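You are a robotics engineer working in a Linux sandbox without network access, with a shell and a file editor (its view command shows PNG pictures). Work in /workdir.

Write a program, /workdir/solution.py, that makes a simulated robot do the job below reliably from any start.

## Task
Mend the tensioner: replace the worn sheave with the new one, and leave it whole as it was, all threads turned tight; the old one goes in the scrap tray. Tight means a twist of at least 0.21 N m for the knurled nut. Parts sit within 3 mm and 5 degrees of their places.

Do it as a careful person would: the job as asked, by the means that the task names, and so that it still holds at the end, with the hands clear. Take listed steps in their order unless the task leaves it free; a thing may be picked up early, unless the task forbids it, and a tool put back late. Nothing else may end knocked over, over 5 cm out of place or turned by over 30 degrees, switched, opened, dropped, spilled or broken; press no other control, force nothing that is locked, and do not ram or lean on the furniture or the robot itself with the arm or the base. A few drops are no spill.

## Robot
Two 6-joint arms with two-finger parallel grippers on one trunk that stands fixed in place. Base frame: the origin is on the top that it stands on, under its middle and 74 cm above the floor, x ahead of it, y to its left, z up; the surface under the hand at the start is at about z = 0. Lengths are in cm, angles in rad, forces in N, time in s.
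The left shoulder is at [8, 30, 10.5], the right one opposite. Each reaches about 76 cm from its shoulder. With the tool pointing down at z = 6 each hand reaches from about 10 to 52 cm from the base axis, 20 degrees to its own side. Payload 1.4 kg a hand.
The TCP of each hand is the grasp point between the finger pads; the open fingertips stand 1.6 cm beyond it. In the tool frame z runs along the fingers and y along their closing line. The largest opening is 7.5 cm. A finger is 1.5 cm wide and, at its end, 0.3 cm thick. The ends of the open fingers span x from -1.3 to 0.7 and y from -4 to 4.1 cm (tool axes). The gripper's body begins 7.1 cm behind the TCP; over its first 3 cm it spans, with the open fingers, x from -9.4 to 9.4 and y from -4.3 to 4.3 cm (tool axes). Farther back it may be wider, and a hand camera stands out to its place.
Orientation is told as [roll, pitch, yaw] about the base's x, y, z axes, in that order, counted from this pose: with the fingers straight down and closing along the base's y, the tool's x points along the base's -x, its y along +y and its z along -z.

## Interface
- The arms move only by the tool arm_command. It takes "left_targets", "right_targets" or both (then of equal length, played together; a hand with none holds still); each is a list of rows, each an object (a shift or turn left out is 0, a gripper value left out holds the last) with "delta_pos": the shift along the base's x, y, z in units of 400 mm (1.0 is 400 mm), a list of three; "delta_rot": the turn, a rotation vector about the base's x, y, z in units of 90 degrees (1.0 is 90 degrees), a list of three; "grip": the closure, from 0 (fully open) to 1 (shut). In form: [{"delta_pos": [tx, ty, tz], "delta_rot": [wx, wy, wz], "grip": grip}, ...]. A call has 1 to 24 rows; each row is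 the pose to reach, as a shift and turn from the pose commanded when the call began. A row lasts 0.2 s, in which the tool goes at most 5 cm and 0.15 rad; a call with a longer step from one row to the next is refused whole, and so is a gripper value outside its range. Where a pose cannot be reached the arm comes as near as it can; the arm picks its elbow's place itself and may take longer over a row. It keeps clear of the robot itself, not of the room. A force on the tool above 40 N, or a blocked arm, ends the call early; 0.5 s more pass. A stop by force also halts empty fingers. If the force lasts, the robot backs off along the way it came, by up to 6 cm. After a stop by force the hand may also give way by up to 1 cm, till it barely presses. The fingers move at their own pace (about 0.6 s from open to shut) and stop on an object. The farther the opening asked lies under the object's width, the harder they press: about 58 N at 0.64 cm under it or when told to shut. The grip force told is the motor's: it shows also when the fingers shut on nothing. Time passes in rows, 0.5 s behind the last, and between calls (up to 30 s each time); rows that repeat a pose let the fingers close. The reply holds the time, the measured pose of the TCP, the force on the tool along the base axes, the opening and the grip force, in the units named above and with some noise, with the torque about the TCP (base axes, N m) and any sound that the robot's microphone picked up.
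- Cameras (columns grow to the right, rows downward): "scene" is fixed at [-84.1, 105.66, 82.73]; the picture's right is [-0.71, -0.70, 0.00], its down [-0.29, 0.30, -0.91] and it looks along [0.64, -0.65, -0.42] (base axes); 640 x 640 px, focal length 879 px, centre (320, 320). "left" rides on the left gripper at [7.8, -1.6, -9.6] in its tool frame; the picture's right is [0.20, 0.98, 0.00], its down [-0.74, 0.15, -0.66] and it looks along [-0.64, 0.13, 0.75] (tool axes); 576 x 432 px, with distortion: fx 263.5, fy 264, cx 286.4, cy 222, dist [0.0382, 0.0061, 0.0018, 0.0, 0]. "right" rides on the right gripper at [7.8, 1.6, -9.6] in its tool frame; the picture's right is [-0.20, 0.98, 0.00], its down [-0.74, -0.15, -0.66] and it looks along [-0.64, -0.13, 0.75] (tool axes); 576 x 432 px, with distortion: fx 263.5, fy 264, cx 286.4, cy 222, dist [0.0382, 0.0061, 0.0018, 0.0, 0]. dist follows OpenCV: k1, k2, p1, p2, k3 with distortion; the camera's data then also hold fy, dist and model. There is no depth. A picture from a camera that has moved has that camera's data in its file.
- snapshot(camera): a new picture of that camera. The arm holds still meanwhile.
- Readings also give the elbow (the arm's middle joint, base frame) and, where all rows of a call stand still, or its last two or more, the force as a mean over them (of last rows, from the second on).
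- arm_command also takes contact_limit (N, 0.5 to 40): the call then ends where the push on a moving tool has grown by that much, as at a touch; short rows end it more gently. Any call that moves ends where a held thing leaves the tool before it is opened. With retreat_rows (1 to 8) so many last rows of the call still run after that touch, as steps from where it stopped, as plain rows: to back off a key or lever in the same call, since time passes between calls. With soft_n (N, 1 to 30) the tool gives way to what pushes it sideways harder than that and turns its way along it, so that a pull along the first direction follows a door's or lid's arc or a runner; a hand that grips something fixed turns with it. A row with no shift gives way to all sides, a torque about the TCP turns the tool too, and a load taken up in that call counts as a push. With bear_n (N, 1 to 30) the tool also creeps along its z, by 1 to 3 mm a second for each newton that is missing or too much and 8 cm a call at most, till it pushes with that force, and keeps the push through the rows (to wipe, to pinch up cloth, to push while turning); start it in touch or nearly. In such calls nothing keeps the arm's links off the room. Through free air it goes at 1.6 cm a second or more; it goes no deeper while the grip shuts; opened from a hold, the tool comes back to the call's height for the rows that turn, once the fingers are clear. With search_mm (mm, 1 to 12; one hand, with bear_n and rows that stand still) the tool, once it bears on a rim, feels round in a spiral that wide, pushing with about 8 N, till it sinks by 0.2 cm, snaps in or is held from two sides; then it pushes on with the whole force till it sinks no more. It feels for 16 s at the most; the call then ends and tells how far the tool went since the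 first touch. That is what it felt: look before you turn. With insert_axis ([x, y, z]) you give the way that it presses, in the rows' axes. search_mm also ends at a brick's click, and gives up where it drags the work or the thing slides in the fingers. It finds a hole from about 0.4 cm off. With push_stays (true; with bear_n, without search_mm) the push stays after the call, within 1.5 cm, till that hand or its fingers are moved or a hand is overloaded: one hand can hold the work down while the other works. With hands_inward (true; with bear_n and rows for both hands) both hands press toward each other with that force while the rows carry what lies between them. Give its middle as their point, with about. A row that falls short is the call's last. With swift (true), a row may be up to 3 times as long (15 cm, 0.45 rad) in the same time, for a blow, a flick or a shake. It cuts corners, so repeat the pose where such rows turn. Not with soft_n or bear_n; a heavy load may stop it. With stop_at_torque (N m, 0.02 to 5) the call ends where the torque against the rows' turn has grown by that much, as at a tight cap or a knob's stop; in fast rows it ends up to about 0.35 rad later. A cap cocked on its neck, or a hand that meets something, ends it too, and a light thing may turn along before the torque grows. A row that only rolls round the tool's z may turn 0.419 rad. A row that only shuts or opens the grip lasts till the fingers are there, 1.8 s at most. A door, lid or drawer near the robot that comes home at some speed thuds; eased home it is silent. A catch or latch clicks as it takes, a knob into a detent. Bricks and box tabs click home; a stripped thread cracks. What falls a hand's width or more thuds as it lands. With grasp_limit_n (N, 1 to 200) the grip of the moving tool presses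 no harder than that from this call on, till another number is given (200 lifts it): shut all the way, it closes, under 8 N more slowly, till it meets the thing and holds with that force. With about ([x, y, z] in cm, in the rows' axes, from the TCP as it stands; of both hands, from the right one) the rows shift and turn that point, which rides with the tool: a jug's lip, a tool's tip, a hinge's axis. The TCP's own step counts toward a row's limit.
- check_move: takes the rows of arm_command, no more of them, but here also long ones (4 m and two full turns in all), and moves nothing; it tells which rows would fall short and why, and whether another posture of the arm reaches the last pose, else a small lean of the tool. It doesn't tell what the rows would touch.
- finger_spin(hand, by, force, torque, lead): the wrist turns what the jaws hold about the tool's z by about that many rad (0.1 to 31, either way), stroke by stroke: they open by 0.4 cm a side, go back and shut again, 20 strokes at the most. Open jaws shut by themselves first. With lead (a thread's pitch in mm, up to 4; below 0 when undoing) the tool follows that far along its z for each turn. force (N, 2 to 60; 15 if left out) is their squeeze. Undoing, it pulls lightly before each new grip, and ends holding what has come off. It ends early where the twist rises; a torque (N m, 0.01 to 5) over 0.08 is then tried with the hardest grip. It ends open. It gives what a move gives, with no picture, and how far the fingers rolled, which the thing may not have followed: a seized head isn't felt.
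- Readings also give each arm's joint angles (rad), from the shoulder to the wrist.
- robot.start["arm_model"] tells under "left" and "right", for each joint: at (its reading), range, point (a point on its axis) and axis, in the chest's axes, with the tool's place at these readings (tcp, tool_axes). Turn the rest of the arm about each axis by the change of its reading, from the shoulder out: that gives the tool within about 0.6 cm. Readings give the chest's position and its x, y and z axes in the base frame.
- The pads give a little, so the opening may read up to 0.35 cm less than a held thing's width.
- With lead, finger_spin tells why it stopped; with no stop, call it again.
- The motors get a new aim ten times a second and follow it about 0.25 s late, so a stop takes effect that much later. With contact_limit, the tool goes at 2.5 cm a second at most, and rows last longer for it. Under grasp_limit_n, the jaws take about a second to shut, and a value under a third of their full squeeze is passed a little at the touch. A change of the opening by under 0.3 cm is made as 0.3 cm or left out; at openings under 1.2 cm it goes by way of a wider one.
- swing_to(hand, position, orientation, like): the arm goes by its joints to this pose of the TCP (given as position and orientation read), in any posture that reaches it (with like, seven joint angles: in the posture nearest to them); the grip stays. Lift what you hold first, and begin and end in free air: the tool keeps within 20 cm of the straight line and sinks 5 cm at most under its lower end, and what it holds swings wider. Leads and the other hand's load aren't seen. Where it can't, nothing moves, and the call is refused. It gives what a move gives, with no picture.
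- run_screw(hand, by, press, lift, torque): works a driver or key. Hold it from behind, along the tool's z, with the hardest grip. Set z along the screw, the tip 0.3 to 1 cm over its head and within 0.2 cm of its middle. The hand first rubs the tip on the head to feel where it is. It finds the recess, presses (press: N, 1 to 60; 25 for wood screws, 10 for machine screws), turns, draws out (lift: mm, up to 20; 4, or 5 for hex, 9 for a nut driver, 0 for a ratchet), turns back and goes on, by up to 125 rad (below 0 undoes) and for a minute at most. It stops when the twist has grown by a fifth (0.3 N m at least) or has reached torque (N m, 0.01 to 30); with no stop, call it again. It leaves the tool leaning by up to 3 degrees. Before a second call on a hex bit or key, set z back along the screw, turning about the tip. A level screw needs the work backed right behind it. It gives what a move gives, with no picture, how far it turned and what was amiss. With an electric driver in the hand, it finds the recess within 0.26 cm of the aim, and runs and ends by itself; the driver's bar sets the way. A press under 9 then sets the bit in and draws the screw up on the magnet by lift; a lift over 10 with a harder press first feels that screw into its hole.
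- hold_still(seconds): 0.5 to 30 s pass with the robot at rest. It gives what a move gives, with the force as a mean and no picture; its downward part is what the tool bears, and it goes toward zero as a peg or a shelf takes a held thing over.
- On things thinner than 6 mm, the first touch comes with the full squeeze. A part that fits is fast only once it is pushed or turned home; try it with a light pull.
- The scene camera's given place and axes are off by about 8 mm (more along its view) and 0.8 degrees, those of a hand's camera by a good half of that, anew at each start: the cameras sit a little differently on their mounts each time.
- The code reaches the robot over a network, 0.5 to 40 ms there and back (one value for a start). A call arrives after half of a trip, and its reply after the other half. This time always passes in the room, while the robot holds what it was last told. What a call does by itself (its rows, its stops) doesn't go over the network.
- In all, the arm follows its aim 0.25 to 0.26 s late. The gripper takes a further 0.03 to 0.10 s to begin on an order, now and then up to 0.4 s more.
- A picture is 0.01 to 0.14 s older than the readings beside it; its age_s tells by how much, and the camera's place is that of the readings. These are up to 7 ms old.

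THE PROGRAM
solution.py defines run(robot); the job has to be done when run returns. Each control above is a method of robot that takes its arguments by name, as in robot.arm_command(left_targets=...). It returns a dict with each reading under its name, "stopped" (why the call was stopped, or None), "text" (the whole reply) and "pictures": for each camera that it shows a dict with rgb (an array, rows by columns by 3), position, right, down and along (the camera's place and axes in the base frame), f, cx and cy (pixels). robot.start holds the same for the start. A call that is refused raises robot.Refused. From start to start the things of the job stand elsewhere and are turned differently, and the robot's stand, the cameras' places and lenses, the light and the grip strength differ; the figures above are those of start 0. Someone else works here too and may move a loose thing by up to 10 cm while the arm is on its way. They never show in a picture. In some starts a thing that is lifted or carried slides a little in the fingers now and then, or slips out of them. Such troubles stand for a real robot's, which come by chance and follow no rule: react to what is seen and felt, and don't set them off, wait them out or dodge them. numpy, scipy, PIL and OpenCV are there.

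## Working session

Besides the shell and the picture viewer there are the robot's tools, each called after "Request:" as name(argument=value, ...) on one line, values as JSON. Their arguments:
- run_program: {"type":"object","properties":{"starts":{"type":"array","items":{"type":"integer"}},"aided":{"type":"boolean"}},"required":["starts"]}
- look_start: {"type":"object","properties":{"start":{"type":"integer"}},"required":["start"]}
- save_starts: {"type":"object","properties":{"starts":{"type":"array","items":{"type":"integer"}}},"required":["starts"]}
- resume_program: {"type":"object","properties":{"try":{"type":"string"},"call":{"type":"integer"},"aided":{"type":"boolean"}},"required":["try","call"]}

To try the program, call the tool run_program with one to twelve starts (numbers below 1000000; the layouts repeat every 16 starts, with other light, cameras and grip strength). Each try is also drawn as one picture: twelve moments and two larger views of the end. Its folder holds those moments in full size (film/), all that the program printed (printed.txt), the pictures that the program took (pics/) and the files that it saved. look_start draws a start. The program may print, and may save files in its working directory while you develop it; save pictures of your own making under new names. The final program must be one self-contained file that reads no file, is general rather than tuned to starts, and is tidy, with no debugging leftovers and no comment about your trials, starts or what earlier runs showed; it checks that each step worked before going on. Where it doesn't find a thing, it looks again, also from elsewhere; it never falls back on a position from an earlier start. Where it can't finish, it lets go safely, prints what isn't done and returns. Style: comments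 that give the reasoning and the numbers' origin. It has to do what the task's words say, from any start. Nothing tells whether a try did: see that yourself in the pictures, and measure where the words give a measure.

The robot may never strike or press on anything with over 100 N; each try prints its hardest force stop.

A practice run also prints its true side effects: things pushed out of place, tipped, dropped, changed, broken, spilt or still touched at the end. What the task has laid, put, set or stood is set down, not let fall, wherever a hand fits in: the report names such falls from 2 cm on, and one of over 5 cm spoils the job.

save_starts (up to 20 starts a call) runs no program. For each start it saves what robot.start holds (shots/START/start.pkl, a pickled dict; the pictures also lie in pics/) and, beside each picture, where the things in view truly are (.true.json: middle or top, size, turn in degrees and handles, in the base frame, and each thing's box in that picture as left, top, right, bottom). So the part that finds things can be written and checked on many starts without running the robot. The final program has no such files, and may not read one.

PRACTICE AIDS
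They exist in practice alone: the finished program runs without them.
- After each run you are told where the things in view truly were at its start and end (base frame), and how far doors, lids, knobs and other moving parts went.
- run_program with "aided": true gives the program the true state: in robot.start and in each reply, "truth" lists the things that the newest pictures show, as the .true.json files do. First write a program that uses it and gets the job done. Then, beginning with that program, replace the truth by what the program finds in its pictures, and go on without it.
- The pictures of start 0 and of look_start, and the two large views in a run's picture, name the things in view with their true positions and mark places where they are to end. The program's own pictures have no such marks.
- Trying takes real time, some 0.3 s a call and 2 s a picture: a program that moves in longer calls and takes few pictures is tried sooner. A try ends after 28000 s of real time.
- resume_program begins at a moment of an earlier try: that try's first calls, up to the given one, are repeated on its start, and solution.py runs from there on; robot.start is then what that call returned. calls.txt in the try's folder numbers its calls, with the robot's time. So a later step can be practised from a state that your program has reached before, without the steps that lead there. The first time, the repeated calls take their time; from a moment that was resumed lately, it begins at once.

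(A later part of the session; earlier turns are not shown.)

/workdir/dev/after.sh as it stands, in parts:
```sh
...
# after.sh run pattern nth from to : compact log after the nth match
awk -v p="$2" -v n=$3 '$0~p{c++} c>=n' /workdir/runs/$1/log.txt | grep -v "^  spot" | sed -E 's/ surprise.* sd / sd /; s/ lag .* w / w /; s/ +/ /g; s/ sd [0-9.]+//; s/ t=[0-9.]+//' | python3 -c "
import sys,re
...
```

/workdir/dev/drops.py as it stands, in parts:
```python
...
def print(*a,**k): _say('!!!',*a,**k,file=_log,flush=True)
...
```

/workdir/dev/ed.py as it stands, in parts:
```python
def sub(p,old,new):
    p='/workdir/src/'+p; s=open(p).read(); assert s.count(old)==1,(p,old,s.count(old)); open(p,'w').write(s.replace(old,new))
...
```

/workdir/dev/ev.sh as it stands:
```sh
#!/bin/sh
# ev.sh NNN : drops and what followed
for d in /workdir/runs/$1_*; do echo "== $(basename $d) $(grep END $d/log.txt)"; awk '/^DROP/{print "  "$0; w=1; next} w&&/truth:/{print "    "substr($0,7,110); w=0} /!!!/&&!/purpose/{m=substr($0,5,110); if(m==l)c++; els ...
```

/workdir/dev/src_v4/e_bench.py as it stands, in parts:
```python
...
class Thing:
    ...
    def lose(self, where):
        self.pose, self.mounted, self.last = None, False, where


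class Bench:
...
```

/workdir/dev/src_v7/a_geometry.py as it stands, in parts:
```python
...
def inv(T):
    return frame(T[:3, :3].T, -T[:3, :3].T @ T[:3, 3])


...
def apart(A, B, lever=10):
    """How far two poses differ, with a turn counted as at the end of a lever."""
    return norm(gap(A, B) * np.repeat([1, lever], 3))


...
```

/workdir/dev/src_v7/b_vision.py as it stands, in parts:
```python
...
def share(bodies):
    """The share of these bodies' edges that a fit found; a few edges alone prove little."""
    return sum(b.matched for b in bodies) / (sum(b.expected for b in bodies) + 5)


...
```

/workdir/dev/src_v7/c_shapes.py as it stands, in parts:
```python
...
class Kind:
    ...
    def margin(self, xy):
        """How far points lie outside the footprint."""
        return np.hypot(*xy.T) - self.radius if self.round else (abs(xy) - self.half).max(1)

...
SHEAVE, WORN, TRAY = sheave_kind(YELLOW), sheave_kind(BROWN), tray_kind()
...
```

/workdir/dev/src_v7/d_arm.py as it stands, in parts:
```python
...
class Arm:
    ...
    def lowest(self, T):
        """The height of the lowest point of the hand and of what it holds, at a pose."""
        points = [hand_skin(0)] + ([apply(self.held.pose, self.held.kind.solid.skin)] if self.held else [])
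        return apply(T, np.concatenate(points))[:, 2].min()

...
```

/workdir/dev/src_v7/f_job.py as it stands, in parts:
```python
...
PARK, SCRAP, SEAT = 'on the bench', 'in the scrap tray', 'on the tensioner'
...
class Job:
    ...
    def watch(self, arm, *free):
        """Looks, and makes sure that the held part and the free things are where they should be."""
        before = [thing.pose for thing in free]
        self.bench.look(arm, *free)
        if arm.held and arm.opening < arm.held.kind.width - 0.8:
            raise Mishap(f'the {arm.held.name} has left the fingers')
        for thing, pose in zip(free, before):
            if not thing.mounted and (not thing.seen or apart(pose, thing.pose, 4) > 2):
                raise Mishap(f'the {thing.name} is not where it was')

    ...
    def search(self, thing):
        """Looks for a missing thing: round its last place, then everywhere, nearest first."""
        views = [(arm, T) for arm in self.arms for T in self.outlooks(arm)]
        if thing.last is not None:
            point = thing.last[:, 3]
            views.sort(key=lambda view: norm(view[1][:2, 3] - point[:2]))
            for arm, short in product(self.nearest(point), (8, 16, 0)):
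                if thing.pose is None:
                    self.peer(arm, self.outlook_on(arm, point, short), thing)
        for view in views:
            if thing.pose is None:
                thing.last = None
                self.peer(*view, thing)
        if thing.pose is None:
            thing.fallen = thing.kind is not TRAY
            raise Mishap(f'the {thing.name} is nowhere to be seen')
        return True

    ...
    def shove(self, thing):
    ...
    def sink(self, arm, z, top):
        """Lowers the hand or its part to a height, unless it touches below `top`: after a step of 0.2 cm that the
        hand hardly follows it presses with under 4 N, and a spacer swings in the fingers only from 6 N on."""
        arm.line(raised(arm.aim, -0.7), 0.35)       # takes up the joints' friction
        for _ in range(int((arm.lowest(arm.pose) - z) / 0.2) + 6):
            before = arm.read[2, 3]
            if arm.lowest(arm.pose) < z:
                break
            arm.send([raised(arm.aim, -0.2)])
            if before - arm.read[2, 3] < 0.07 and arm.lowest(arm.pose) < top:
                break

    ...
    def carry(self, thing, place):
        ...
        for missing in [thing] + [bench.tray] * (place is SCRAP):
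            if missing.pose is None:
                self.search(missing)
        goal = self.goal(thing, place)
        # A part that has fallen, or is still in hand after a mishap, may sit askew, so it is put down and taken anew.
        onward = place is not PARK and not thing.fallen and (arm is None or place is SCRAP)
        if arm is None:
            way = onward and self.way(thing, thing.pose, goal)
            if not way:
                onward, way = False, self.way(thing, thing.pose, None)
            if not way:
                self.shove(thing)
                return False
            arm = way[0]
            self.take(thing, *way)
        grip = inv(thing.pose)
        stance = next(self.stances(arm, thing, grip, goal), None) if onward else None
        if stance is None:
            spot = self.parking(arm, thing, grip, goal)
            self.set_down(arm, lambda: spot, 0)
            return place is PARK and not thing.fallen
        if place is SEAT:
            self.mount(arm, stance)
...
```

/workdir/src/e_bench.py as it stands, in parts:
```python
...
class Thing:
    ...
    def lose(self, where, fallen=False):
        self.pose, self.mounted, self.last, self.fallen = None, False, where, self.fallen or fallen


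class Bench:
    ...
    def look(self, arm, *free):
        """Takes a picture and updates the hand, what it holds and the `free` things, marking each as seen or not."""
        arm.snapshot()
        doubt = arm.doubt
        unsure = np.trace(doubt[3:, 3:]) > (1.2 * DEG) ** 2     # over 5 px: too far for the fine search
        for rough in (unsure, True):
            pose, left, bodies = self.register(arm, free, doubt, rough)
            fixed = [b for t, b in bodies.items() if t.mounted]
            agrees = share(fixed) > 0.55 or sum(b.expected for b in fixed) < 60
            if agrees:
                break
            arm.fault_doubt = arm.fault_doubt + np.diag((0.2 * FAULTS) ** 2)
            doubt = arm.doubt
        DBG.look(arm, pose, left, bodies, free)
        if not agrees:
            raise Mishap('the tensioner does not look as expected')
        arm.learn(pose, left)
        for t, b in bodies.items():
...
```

Request:
run_program(starts=[40012,40019,40020,40021,40023,40024,40026,40027], aided=true)

```text
start 40012: the program ran to its end; ended at 1399 s after 837 calls; force stops 0; side effects: none; picture: runs/042_start40012/film.png
truly, at the start (base frame, cm): sheave middle [30.5, -4.5, 3.0], turned -90.0 degrees; sheave middle [30.5, -15.5, 3.0], turned -90.0 degrees; sheave middle [30.5, -4.5, 6.3], turned -90.0 degrees; shaft spacer middle [30.5, -4.5, 8.0], turned -90.0 degrees; sheave middle [30.3, 13.3, 1.2], turned -125.0 degrees; shaft spacer middle [30.5, -15.5, 8.0], turned -90.0 degrees; tie bar middle [30.5, -10.0, 9.0], turned -90.0 degrees; knurled nut middle [30.5, -4.5, 10.2], turned -90.0 degrees; knurled nut middle [30.5, -15.5, 10.2], turned -90.0 degrees; worn sheave middle [30.5, -15.5, 6.3], turned -90.0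 degrees; scrap top [27.9, -33.2, 0.4], turned -114.0 degrees; scrap tray middle [27.9, -33.2, 1.6], turned -114.0 degrees; sheave grease tin middle [68.0, 35.0, 3.8], turned -131.0 degrees; tensioner leaflet middle [52.9, -1.1, 13.3], turned -83.0 degrees; repair clipboard middle [63.0, -58.0, 0.6], turned -99.0 degrees
truly, at the end (base frame, cm): sheave middle [30.5, -4.5, 3.0], turned -90.0 degrees; sheave middle [30.5, -15.5, 3.0], turned -90.0 degrees; shaft spacer middle [30.5, -15.5, 4.7], turned -90.0 degrees; sheave middle [30.5, -4.5, 6.3], turned -90.0 degrees; shaft spacer middle [30.5, -4.5, 8.0], turned -90.0 degrees; sheave middle [30.5, -15.5, 6.3], turned 175.0 degrees; shaft spacer middle [30.5, -15.5, 8.0], turned -86.0 degrees; tie bar middle [30.4, -10.0, 9.0], turned -90.0 degrees; knurled nut middle [30.5, -4.5, 10.2], turned -156.0 degrees; knurled nut middle [30.5, -15.5, 10.2], turned -56.0 degrees; worn sheave middle [27.9, -33.2, 1.6], turned -125.0 degrees; scrap top [27.9, -33.2, 0.4], turned -114.0 degrees; scrap tray middle [27.9, -33.2, 1.6], turned -114.0 degrees
done 3

start 40019: the program ran to its end; ended at 1211 s after 852 calls; force stops 0; side effects: none; picture: runs/042_start40019/film.png
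truly, at the start (base frame, cm): sheave middle [25.5, -4.5, 3.0], turned -90.0 degrees; sheave middle [25.5, -15.5, 3.0], turned -90.0 degrees; sheave middle [25.5, -4.5, 6.3], turned -90.0 degrees; sheave middle [14.2, 18.3, 1.2], turned -4.0 degrees; tie bar middle [25.5, -10.0, 9.0], turned -90.0 degrees; knurled nut middle [25.5, -4.5, 10.2], turned -90.0 degrees; knurled nut middle [25.5, -15.5, 10.2], turned -90.0 degrees; worn sheave middle [25.5, -15.5, 6.3], turned -90.0 degrees; scrap top [37.9, -32.0, 0.4], turned -93.0 degrees; scrap tray middle [37.9, -32.0, 1.6], turned -93.0 degrees; sheave grease tin middle [63.0, 35.0, 3.8], turned -131.0 degrees; tensioner leaflet middle [59.6, -7.3, 13.3], turned -90.0 degrees; repair clipboard middle [58.0, -58.0, 0.6], turned -99.0 degrees
truly, at the end (base frame, cm): sheave middle [25.5, -4.5, 3.0], turned -90.0 degrees; sheave middle [25.5, -15.5, 3.0], turned -90.0 degrees; sheave middle [25.5, -4.5, 6.3], turned -90.0 degrees; shaft spacer middle [25.5, -4.5, 8.0], turned -90.0 degrees; sheave middle [25.5, -15.5, 6.3], turned -49.0 degrees; shaft spacer middle [25.5, -15.5, 8.0], turned -89.0 degrees; tie bar middle [25.5, -10.1, 9.0], turned -91.0 degrees; knurled nut middle [25.5, -4.5, 10.2], turned -176.0 degrees; knurled nut middle [27.3, -42.2, 1.4], turned 165.0 degrees; worn sheave middle [38.3, -32.1, 1.6], turned -130.0 degrees; scrap top [37.9, -32.0, 0.4], turned -93.0 degrees; scrap tray middle [37.9, -32.0, 1.6], turned -93.0 degrees; repair clipboard middle [58.0, -58.0, 0.6], turned -99.0 degrees
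given up it did not work to put the right nut on the tensioner 1

start 40020: the program ran to its end; ended at 1345 s after 638 calls; force stops 0; side effects: sb worn was dropped, not set down; picture: runs/042_start40020/film.png
truly, at the start (base frame, cm): sheave middle [25.5, 0.5, 3.0], turned -90.0 degrees; sheave middle [25.5, -10.5, 3.0], turned -90.0 degrees; sheave middle [25.5, 0.5, 6.3], turned -90.0 degrees; shaft spacer middle [25.5, 0.5, 8.0], turned -90.0 degrees; sheave middle [9.0, 14.1, 1.2], turned -131.0 degrees; shaft spacer middle [25.5, -10.5, 8.0], turned -90.0 degrees; tie bar middle [25.5, -5.0, 9.0], turned -90.0 degrees; knurled nut middle [25.5, 0.5, 10.2], turned -90.0 degrees; knurled nut middle [25.5, -10.5, 10.2], turned -90.0 degrees; worn sheave middle [25.5, -10.5, 6.3], turned -90.0 degrees; scrap tray middle [25.1, -28.5, 1.6], turned -88.0 degrees; tensioner leaflet middle [49.1, 8.7, 13.3], turned -86.0 degrees; repair clipboard middle [58.0, -53.0, 0.6], turned -99.0 degrees; sheave grease tin middle [63.0, 40.0, 3.8], turned -131.0 degrees
truly, at the end (base frame, cm): sheave middle [25.5, 0.5, 3.0], turned -90.0 degrees; sheave middle [25.5, -10.5, 3.0], turned -90.0 degrees; shaft spacer middle [25.5, -10.5, 4.7], turned -90.0 degrees; sheave middle [25.5, 0.5, 6.3], turned -90.0 degrees; shaft spacer middle [25.5, 0.5, 8.0], turned -90.0 degrees; sheave middle [9.0, 14.1, 1.2], turned -131.0 degrees; shaft spacer middle [17.8, -47.8, 0.5], turned 172.0 degrees; tie bar middle [12.0, -7.4, 0.5], turned -108.0 degrees; knurled nut middle [25.2, 11.9, 0.7], turned -160.0 degrees; knurled nut middle [24.1, -46.4, 0.7], turned -35.0 degrees; worn sheave middle [25.7, -30.1, 1.6], turned 59.0 degrees; scrap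 top [24.0, -30.7, 0.4], turned -104.0 degrees; scrap tray middle [24.0, -30.7, 1.6], turned -104.0 degrees; tensioner leaflet middle [49.1, 8.7, 13.3], turned -86.0 degrees; repair clipboard middle [58.0, -53.0, 0.6], turned -99.0 degrees
given up it did not work to put the worn sheave in the scrap tray 2

start 40021: the program ran to its end; ended at 1448 s after 858 calls; force stops 0; side effects: none; picture: runs/042_start40021/film.png
truly, at the start (base frame, cm): sheave middle [30.5, 10.5, 3.0], turned -90.0 degrees; sheave middle [30.5, -0.5, 3.0], turned -90.0 degrees; sheave middle [30.5, 10.5, 6.3], turned -90.0 degrees; shaft spacer middle [30.5, 10.5, 8.0], turned -90.0 degrees; sheave middle [25.7, 25.6, 1.2], turned 142.0 degrees; shaft spacer middle [30.5, -0.5, 8.0], turned -90.0 degrees; tie bar middle [30.5, 5.0, 9.0], turned -90.0 degrees; knurled nut middle [30.5, 10.5, 10.2], turned -90.0 degrees; knurled nut middle [30.5, -0.5, 10.2], turned -90.0 degrees; worn sheave middle [30.5, -0.5, 6.3], turned -90.0 degrees; scrap tray middle [23.2, -23.8, 1.6], turned -76.0 degrees; tensioner leaflet middle [54.4, 2.7, 13.3], turned -108.0 degrees; repair clipboard middle [63.0, -43.0, 0.6], turned -99.0 degrees; sheave grease tin middle [68.0, 50.0, 3.8], turned -131.0 degrees
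truly, at the end (base frame, cm): sheave middle [30.5, 10.5, 3.0], turned -90.0 degrees; sheave middle [30.5, -0.5, 3.0], turned -90.0 degrees; sheave middle [30.5, 10.5, 6.3], turned -90.0 degrees; shaft spacer middle [30.5, 10.5, 8.0], turned -90.0 degrees; sheave middle [30.5, -0.5, 6.3], turned 78.0 degrees; shaft spacer middle [30.5, -0.5, 8.0], turned -92.0 degrees; tie bar middle [30.4, 5.0, 9.0], turned -90.0 degrees; knurled nut middle [30.5, 10.5, 10.2], turned -179.0 degrees; knurled nut middle [30.5, -0.5, 10.2], turned -125.0 degrees; worn sheave middle [23.3, -23.6, 1.6], turned -96.0 degrees; scrap tray middle [23.2, -23.8, 1.6], turned -76.0 degrees; sheave grease tin middle [68.0, 50.0, 3.8], turned -131.0 degrees; repair clipboard middle [63.0, -43.0, 0.6], turned -99.0 degrees
done 3

start 40023: the program ran to its end; ended at 1470 s after 842 calls; force stops 0; side effects: none; picture: runs/042_start40023/film.png
truly, at the start (base frame, cm): sheave middle [30.5, 15.5, 3.0], turned -90.0 degrees; sheave middle [30.5, 4.5, 3.0], turned -90.0 degrees; sheave middle [30.5, 15.5, 6.3], turned -90.0 degrees; sheave middle [28.9, 33.1, 1.2], turned 111.0 degrees; tie bar middle [30.5, 10.0, 9.0], turned -90.0 degrees; knurled nut middle [30.5, 15.5, 10.2], turned -90.0 degrees; knurled nut middle [30.5, 4.5, 10.2], turned -90.0 degrees; worn sheave middle [30.5, 4.5, 6.3], turned -90.0 degrees; scrap top [27.6, -11.7, 0.4], turned -102.0 degrees; tensioner leaflet middle [53.6, 21.3, 13.3], turned -100.0 degrees; scrap tray middle [27.6, -11.7, 1.6], turned -102.0 degrees; repair clipboard middle [63.0, -38.0, 0.6], turned -99.0 degrees; sheave grease tin middle [68.0, 55.0, 3.8], turned -131.0 degrees
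truly, at the end (base frame, cm): sheave middle [30.5, 15.5, 3.0], turned -90.0 degrees; sheave middle [30.5, 4.5, 3.0], turned -90.0 degrees; sheave middle [30.5, 15.5, 6.3], turned -90.0 degrees; shaft spacer middle [30.5, 15.5, 8.0], turned -85.0 degrees; sheave middle [30.5, 4.5, 6.3], turned 64.0 degrees; shaft spacer middle [30.5, 4.5, 8.0], turned -88.0 degrees; tie bar middle [30.5, 9.9, 9.0], turned -90.0 degrees; knurled nut middle [30.5, 15.5, 10.2], turned 29.0 degrees; knurled nut middle [30.5, 4.5, 10.2], turned 171.0 degrees; worn sheave middle [27.6, -11.6, 1.6], turned -122.0 degrees; scrap top [27.6, -11.7, 0.4], turned -102.0 degrees; scrap tray middle [27.6, -11.7, 1.6], turned -102.0 degrees; tensioner leaflet middle [53.7, 21.4, 13.3], turned -100.0 degrees; repair clipboard middle [63.0, -38.0, 0.6], turned -99.0 degrees
done 4

start 40024: the program ran to its end; ended at 1214 s after 743 calls; force stops 0; side effects: none; picture: runs/042_start40024/film.png
truly, at the start (base frame, cm): sheave middle [30.5, -4.5, 3.0], turned -90.0 degrees; sheave middle [30.5, -15.5, 3.0], turned -90.0 degrees; sheave middle [30.5, -4.5, 6.3], turned -90.0 degrees; sheave middle [13.3, 10.5, 1.2], turned -22.0 degrees; tie bar middle [30.5, -10.0, 9.0], turned -90.0 degrees; knurled nut middle [30.5, -4.5, 10.2], turned -90.0 degrees; knurled nut middle [30.5, -15.5, 10.2], turned -90.0 degrees; worn sheave middle [30.5, -15.5, 6.3], turned -90.0 degrees; scrap top [22.8, -36.3, 0.4], turned -81.0 degrees; scrap tray middle [22.8, -36.3, 1.6], turned -81.0 degrees; tensioner leaflet middle [60.0, -14.9, 13.3], turned -102.0 degrees; sheave grease tin middle [68.0, 35.0, 3.8], turned -131.0 degrees; repair clipboard middle [63.0, -58.0, 0.6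], turned -99.0 degrees
truly, at the end (base frame, cm): sheave middle [30.5, -4.5, 3.0], turned -90.0 degrees; sheave middle [30.5, -15.5, 3.0], turned -90.0 degrees; sheave middle [30.5, -4.5, 6.3], turned -91.0 degrees; sheave middle [30.5, -15.5, 6.3], turned -72.0 degrees; tie bar middle [30.5, -10.1, 9.0], turned -90.0 degrees; knurled nut middle [30.5, -4.5, 10.2], turned -91.0 degrees; knurled nut middle [30.5, -15.5, 10.2], turned 128.0 degrees; worn sheave middle [22.8, -36.4, 1.6], turned -80.0 degrees; scrap top [22.8, -36.3, 0.4], turned -81.0 degrees; scrap tray middle [22.8, -36.3, 1.6], turned -81.0 degrees; tensioner leaflet middle [60.0, -14.9, 13.3], turned -102.0 degrees
done 4

start 40026: the program ran to its end; ended at 1535 s after 851 calls; force stops 0; side effects: none; picture: runs/042_start40026/film.png
truly, at the start (base frame, cm): sheave middle [30.5, 5.5, 3.0], turned -90.0 degrees; sheave middle [30.5, -5.5, 3.0], turned -90.0 degrees; sheave middle [30.5, 5.5, 6.3], turned -90.0 degrees; shaft spacer middle [30.5, 5.5, 8.0], turned -90.0 degrees; sheave middle [34.1, 23.8, 1.2], turned -172.0 degrees; tie bar middle [30.5, 0.0, 9.0], turned -90.0 degrees; knurled nut middle [30.5, 5.5, 10.2], turned -90.0 degrees; knurled nut middle [30.5, -5.5, 10.2], turned -90.0 degrees; worn sheave middle [30.5, -5.5, 6.3], turned -90.0 degrees; scrap top [28.1, -22.9, 0.4], turned -77.0 degrees; scrap tray middle [28.1, -22.9, 1.6], turned -77.0 degrees; tensioner leaflet middle [56.3, -9.9, 13.3], turned -74.0 degrees; repair clipboard middle [63.0, -48.0, 0.6], turned -99.0 degrees; sheave grease tin middle [68.0, 45.0, 3.8], turned -131.0 degrees
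truly, at the end (base frame, cm): sheave middle [30.5, 5.5, 3.0], turned -90.0 degrees; sheave middle [30.5, -5.5, 3.0], turned -90.0 degrees; sheave middle [30.5, 5.5, 6.3], turned -90.0 degrees; shaft spacer middle [30.5, 5.5, 8.0], turned -90.0 degrees; sheave middle [30.5, -5.5, 6.3], turned 147.0 degrees; shaft spacer middle [30.5, -5.5, 8.0], turned -90.0 degrees; tie bar middle [30.5, 0.0, 9.0], turned -90.0 degrees; knurled nut middle [30.5, 5.5, 10.2], turned -180.0 degrees; knurled nut middle [30.5, -5.5, 10.2], turned 172.0 degrees; worn sheave middle [28.1, -22.8, 1.6], turned -115.0 degrees; scrap top [28.1, -22.8, 0.4], turned -77.0 degrees; scrap tray middle [28.1, -22.8, 1.6], turned -77.0 degrees; repair clipboard middle [63.0, -48.0, 0.6], turned -99.0 degrees; tensioner leaflet middle [56.3, -9.9, 13.3], turned -74.0 degrees
done 4

start 40027: the program ran to its end; ended at 1466 s after 866 calls; force stops 0; side effects: none; picture: runs/042_start40027/film.png
truly, at the start (base frame, cm): sheave middle [30.5, 10.5, 3.0], turned -90.0 degrees; sheave middle [30.5, -0.5, 3.0], turned -90.0 degrees; sheave middle [30.5, 10.5, 6.3], turned -90.0 degrees; shaft spacer middle [30.5, 10.5, 8.0], turned -90.0 degrees; sheave middle [33.4, 31.2, 1.2], turned 11.0 degrees; shaft spacer middle [30.5, -0.5, 8.0], turned -90.0 degrees; tie bar middle [30.5, 5.0, 9.0], turned -90.0 degrees; knurled nut middle [30.5, 10.5, 10.2], turned -90.0 degrees; knurled nut middle [30.5, -0.5, 10.2], turned -90.0 degrees; worn sheave middle [30.5, -0.5, 6.3], turned -90.0 degrees; scrap tray middle [24.9, -21.8, 1.6], turned -67.0 degrees; repair clipboard middle [63.0, -43.0, 0.6], turned -99.0 degrees; tensioner leaflet middle [52.5, -1.4, 13.3], turned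 -107.0 degrees; sheave grease tin middle [68.0, 50.0, 3.8], turned -131.0 degrees
truly, at the end (base frame, cm): sheave middle [30.5, 10.5, 3.0], turned -90.0 degrees; sheave middle [30.5, -0.5, 3.0], turned -90.0 degrees; sheave middle [30.5, 10.5, 6.3], turned -90.0 degrees; shaft spacer middle [30.5, 10.5, 8.0], turned -90.0 degrees; sheave middle [30.5, -0.5, 6.3], turned -42.0 degrees; shaft spacer middle [30.5, -0.5, 8.0], turned 104.0 degrees; tie bar middle [30.4, 5.0, 9.0], turned -90.0 degrees; knurled nut middle [30.5, 10.5, 10.2], turned 47.0 degrees; knurled nut middle [30.5, -0.5, 10.2], turned -180.0 degrees; worn sheave middle [25.0, -21.8, 1.6], turned -123.0 degrees; scrap top [24.9, -21.8, 0.4], turned -67.0 degrees; scrap tray middle [24.9, -21.8, 1.6], turned -67.0 degrees; repair clipboard middle [63.0, -43.0, 0.6], turned -99.0 degrees; sheave grease tin middle [68.0, 50.0, 3.8], turned -131.0 degrees
done 2
```

```bash
cd /workdir && sh dev/ev.sh 042 | cut -c1-130 | grep -v "turned to"
```

```text
== 042_start40012 END real 1600 cpu 321
  DROP left nut [21.95 -3.02 11.97] 17
    truth: knurled nut [22.0, -1.9, 0.7] y-116.0 t0
    Trying again: the right arm stopped: stopped in row 6 (right hand): the held thing left the tool; the commande
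  DROP tie bar [ 29.67 -16.08  12.89] 7
    truth: tie bar [20.0, -12.4, 0.5] y-102.0 t0; knurled nut [16.1, -8.2, 0.7] y-146.0 t0
  DROP right nut [ 25.04 -13.14  12.23] 14
    truth: knurled nut [18.2, 0.8, 0.7] y162.0 t180
== 042_start40019 END real 1119 cpu 135
  DROP tie bar [ 22.99 -43.06  12.4 ] 3
    truth: tie bar [21.9, -43.1, 0.5] y155.0 t0; knurled nut [24.5, -41.5, 1.4] y157.0 t90
    Trying again: the right nut is not where it was.
      x16
    Given up it did not work to put the right nut on the tensioner
== 042_start40020 END real 1623 cpu 506
  DROP right nut [ 15.13 -13.57  12.25] 10
    truth: knurled nut [18.4, -4.1, 1.0] y32.0 t24
           drag [-4.  0.  0.] [-2.24 -2.33  2.34] [ 0.41  0.28 -0.87] -25.619978651080814
    Trying again: something blocks the hand.
  DROP worn sheave [ 25.29 -14.44  12.81] 11
    truth: worn sheave [25.4, -26.1, 1.6] y94.0 t180
           drag [-0. -4.  0.] [ 0.24  5.94 -1.56] [ 0.14  0.03 -0.99] -15.14555542816592
           drag [-0. -4.  0.] [ 0.25  5.89 -1.64] [ 0.13  0.04 -0.99] -0.9217746951666976
           drag [-0. -4.  0.] [ 0.4   5.91 -1.61] [ 0.24  0.04 -0.97] -1.2562026123125178
           drag [-3.46 -2.    0.  ] [-5.1   3.23 -1.56] [ 0.04 -0.13 -0.99] -69.17540118867632
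           drag [4. 0. 0.] [ 5.98  0.78 -1.62] [-0.01 -0.5  -0.87] -71.23032957176429
           drag [ 2.   -3.46  0.  ] [ 3.    4.98 -1.63] [ 0.    0.5  -0.87] -87.43479591079996
           drag [0. 4. 0.] [ 0.01 -6.2  -1.57] [ 0.03  0.5  -0.87] -62.59712658923026
           drag [-0. -4.  0.] [-0.05  6.07 -1.71] [ 0.02 -0.34 -0.94] 90.1902204337964
           drag [3.46 2.   0.  ] [ 5.39 -3.11 -1.61] [ 0.14  0.02 -0.99] 42.82531171006707
           drag [-3.46  2.    0.  ] [-5.2  -3.01 -1.56] [ 0.    0.17 -0.98] -72.29673386744403
           drag [-3.46  2.    0.  ] [-5.22 -2.76 -1.62] [-0.03 -0.14 -0.99] -87.1886934605256
           drag [0. 4. 0.] [-0.06 -5.74 -1.55] [-0.03 -0.14 -0.99] -75.14872668583719
           drag [-2.   -3.46  0.  ] [-2.93  5.   -1.6 ] [ 0.16  0.47 -0.87] -118.16301785099172
           drag [2.   3.46 0.  ] [ 3.02 -4.96 -1.56] [ 0.01 -0.14 -0.99] -57.2655138725327
           drag [2.   3.46 0.  ] [ 2.9  -4.42 -1.61] [-0.06 -0.5  -0.87] -74.28629066940648
    Given up it did not work to put the worn sheave in the scrap tray
== 042_start40021 END real 1683 cpu 342
  DROP right nut [28.91 -1.69 12.03] 4
    truth: knurled nut [28.0, -0.5, 8.0] y-74.0 t71
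  DROP tie bar [30.28  7.99 12.44] 5
    truth: tie bar [18.3, 7.4, 1.9] y-92.0 t180; knurled nut [18.2, 12.0, 0.7] y-176.0 t0; knurled nut [19.2, -0.2
    Trying again: something is under the tie bar.
      x3
    Trying again: the tensioner does not look as expected.
  DROP tie bar [30.3  28.92 12.28] 7
    truth: tie bar [31.9, 29.0, 0.5] y-26.0 t180
== 042_start40023 END real 1696 cpu 367
  DROP left nut [29.48 13.68 12.4 ] 21
    truth: knurled nut [29.4, 14.1, 10.2] y70.0 t0
    Trying again: the fingers missed the left nut.
  DROP tie bar [29.51 13.16 12.14] 2
    truth: tie bar [20.9, 12.0, 0.5] y-87.0 t0; knurled nut [17.9, 10.3, 0.7] y-170.0 t0
  DROP worn sheave [30.16  2.6  12.33] 10
    truth: worn sheave [37.3, -0.9, 2.8] y-91.0 t22; tensioner leaflet [53.6, 21.4, 13.3] y-100.0 t0
  DROP new sheave [29.28 27.14 12.4 ] 6
    truth: sheave [28.8, 26.8, 1.2] y101.0 t0
== 042_start40024 END real 1359 cpu 238
  DROP right nut [ 21.8  -11.61  12.18] 8
    truth: knurled nut [21.4, -11.2, 0.7] y-126.0 t0
    Trying again: the right nut is not where it was.
  DROP left nut [30.41 -4.4  12.2 ] 25
    truth: knurled nut [30.5, -4.5, 11.0] y-65.0 t0
  DROP tie bar [ 27.62 -10.97  12.23] 4
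    truth: shaft spacer [30.5, -15.5, 8.0] y-89.0 t2; tie bar [26.3, -11.1, 6.9] y-83.0 t2; worn sheave [30.5, -15
  DROP right upper spacer [ 32.45 -24.53  12.46] 13
    truth: shaft spacer [31.2, -23.7, 0.5] y163.0 t180
== 042_start40026 END real 1741 cpu 397
  DROP right nut [20.82 -8.74 12.15] 6
    truth: knurled nut [15.0, 0.1, 0.7] y-169.0 t180
  DROP tie bar [21.35  2.84 11.8 ] 1
    truth: tie bar [20.8, 3.0, 0.5] y-95.0 t0
  DROP worn sheave [ 29.13 -16.19  12.4 ] 8
    truth: worn sheave [28.2, -19.2, 3.1] y-107.0 t21; scrap tray [28.2, -22.9, 1.6] y-77.0 t0
  DROP right nut [21.56 -9.05 12.24] 9
    truth: knurled nut [21.1, -10.7, 0.7] y-126.0 t0
== 042_start40027 END real 1599 cpu 326
    Trying again: the left arm stopped: stopped in row 8 (left hand): the held thing left the tool; the commanded 
    Trying again: the tie bar is not where it was.
  DROP right upper spacer [27.62 -0.87 12.04] 0
    truth: shaft spacer [21.6, -1.6, 0.5] y143.0 t0
    Trying again: the right arm stopped: stopped in row 13 (right hand): the held thing left the tool; the command
  DROP left nut [30.1  16.03 12.41] 7
    truth: knurled nut [30.9, 18.7, 0.7] y120.0 t180
```

```bash
cd /workdir && grep -B16 -m1 "something is under the tie bar" runs/042_start40021/log.txt | grep -v "^  spot" | sed -E 's/ surprise.* sd [0-9.]+//; s/ +/ /g; s/ t=[0-9.]+//' | cut -c1-210 | head -9; grep -E "touch at|!!!|DROP|STEP" runs/042_start40021/log.txt | sed -n '8,30p' | cut -c1-120; grep -B3 -A1 "leaflet \[53.7" runs/042_start40023/log.txt | sed -E 's/ surprise.* sd [0-9.]+//; s/ +/ /g' | cut -c1-200
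```

```text
 [356] l pos [17.99 10.27 3.12] spin -30 lag [-0.2 0.08 1.21] [ 0.3 -0.2 -0.1] F [ 0.5 -1.9 12.9] w 2.93 57.9 
 [357] l pos [17.98 10.27 3.11] spin -30 lag [-0.21 0.08 1.4 ] [ 0.3 -0.2 -0.1] F [ 0.6 -2.2 14. ] w 2.93 57.8 
 [358] l pos [17.98 10.27 3.1 ] spin -30 lag [-0.21 0.07 1.59] [ 0.1 -0.2 -0.2] F [ 0.5 -1.8 15.5] w 2.93 58.1 
 [359] l pos [17.98 10.26 3.1 ] spin -30 lag [-0.21 0.07 1.79] [ 0.1 -0.2 -0.1] F [ 0.5 -1.5 16.3] w 2.93 58.2 
 [360] l pos [17.97 10.26 3.09] spin -30 lag [-0.22 0.07 1.98] [ 0. -0.2 -0.1] F [ 0.1 -1.7 18.6] w 2.93 57.7 
 [361] l pos [17.96 10.25 3.07] spin -30 lag [-0.22 0.06 2.16] [-0.1 -0.2 -0.1] F [-1.8 -2. 20.6] w 2.93 57.5 
 [362] l pos [17.98 10.25 3.04] spin -30 lag [-0.21 0.06 2.33] [-0.1 -0.3 -0.1] F [-1. -1. 22.7] w 2.93 57.6 
 [363] l pos [17.97 10.26 3.01] spin -30 lag [-0.22 0.06 2.51] [-0.1 -0.3 -0.1] F [-0.5 0. 23.7] w 2.93 57.9 
 [364] l pos [17.97 10.26 2.99] spin -30 lag [-0.22 0.06 2.69] [-0.2 -0.4 0. ] F [-1.5 -0.2 25.7] w 2.93 58.4 
STEP tie bar on the bench call 299 real 925 cpu 211
DROP tie bar [30.28  7.99 12.44] 5
!!! Trying again: dropped on purpose.
       touch at 0.7670735027376467 [17.83 10.46]
!!! Trying again: something is under the tie bar.
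       touch at 0.7804765534609273 [15.74 10.4 ]
!!! Trying again: something is under the tie bar.
       touch at 0.7462019564772979 [15.94 10.43]
!!! Trying again: something is under the tie bar.
       touch at -0.0054763392755574625 [29.7  32.22]
STEP right upper spacer on the bench call 430 real 1168 cpu 278
       touch at 0.029493011096319854 [ 19.79 -10.24]
STEP worn sheave in the scrap tray call 458 real 1192 cpu 279
       touch at 0.5330020016676918 [ 25.3 -25.5]
STEP new sheave on the tensioner call 483 real 1217 cpu 281
!!! Trying again: the tensioner does not look as expected.
STEP right upper spacer on the tensioner call 522 real 1254 cpu 284
STEP tie bar on the tensioner call 561 real 1286 cpu 286
DROP tie bar [30.3  28.92 12.28] 7
!!! Trying again: dropped on purpose.
       touch at -0.08866857191016742 [29.72 22.01]
STEP left nut on the tensioner call 642 real 1415 cpu 326
STEP right nut on the tensioner call 747 real 1558 cpu 335
 spot worn sheave [44.17 14.33 4.68] -> [45.15 13.38 5.25] yaw -52 tilt 101 22/49
 spot worn sheave [45.83 12.67 4.68] -> [46.21 13.17 4.28] yaw -30 tilt 76 32/68
 [399] t=838.2 r pos [37.73 -1.73 4.48] spin 34 lag [-0.07 0.04 0.15] [0.3 0.1 0.4] F [3.2 4.1 2.2] w 5.15 0.0 
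 truth: tensioner leaflet [53.7, 21.4, 13.3] y-100.0 t0
 look 109 [400] r pos [37.78 -1.68 4.5 ] 143/158 | scrap tray 34/61 [ 27.83 -12.11 -0. ] yaw 78.9 | right nut 22/25 [17.72 9.74 -0. ] | worn sheave 156/159 [37.06 -0.75 1.67] tilt 22
```

```bash
cd /workdir && python - <<'EOT'
exec(open('/workdir/dev/ed.py').read())
sub(E,'''        self.pose, self.mounted, self.last, self.fallen = None, False, where, self.fallen or fallen
''','''        self.pose, self.mounted, self.last = None, False, where
        self.fallen |= fallen and self.kind is not TRAY
''')
sub(F,"            thing.fallen = thing.kind is not TRAY\n","            thing.lose(None, fallen=True)\n")
sub(F,'''            if not thing.mounted and (not thing.seen or apart(pose, thing.pose, 4) > 2):
''','''            if not thing.mounted and not thing.seen:
                thing.lose(pose, fallen=True)       # it may have been knocked over
            if thing.pose is None or not thing.mounted and apart(pose, thing.pose, 4) > 2:
''')
sub(E,'''            agrees = share(fixed) > 0.55 or sum(b.expected for b in fixed) < 60
''','''            agrees = share(fixed) > 0.55 or sum(b.expected - b.matched for b in fixed) < 60     # one edge in shade
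''')
sub(F,'''            if arm.lowest(arm.pose) < z:
                break
''','''            if arm.lowest(arm.pose) < z or before - arm.aim[2, 3] > 1:      # down, or blocked with 10 N
                break
''')
sub(F,'''            if not way:
                self.shove(thing)
                return False
''','''            if not way:
                if place is SCRAP and TRAY.margin((inv(goal) @ thing.pose)[None, :2, 3])[0] < -WORN.radius:
                    print('The worn sheave has fallen into the tray and is left as it lies.')
                    return True
                self.shove(thing)
                return False
''')
EOT
sed -n '/def watch/,/# -- finding/p' src/f_job.py; sh dev/mkx.sh dev/drops.py
```

```text
    def watch(self, arm, *free):
        """Looks, and makes sure that the held part and the free things are where they should be."""
        before = [thing.pose for thing in free]
        self.bench.look(arm, *free)
        if arm.held and arm.opening < arm.held.kind.width - 0.8:
            raise Mishap(f'the {arm.held.name} has left the fingers')
        for thing, pose in zip(free, before):
            if not thing.mounted and not thing.seen:
                thing.lose(pose, fallen=True)       # it may have been knocked over
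            if thing.pose is None or not thing.mounted and apart(pose, thing.pose, 4) > 2:
                raise Mishap(f'the {thing.name} is not where it was')

    # -- finding things
```

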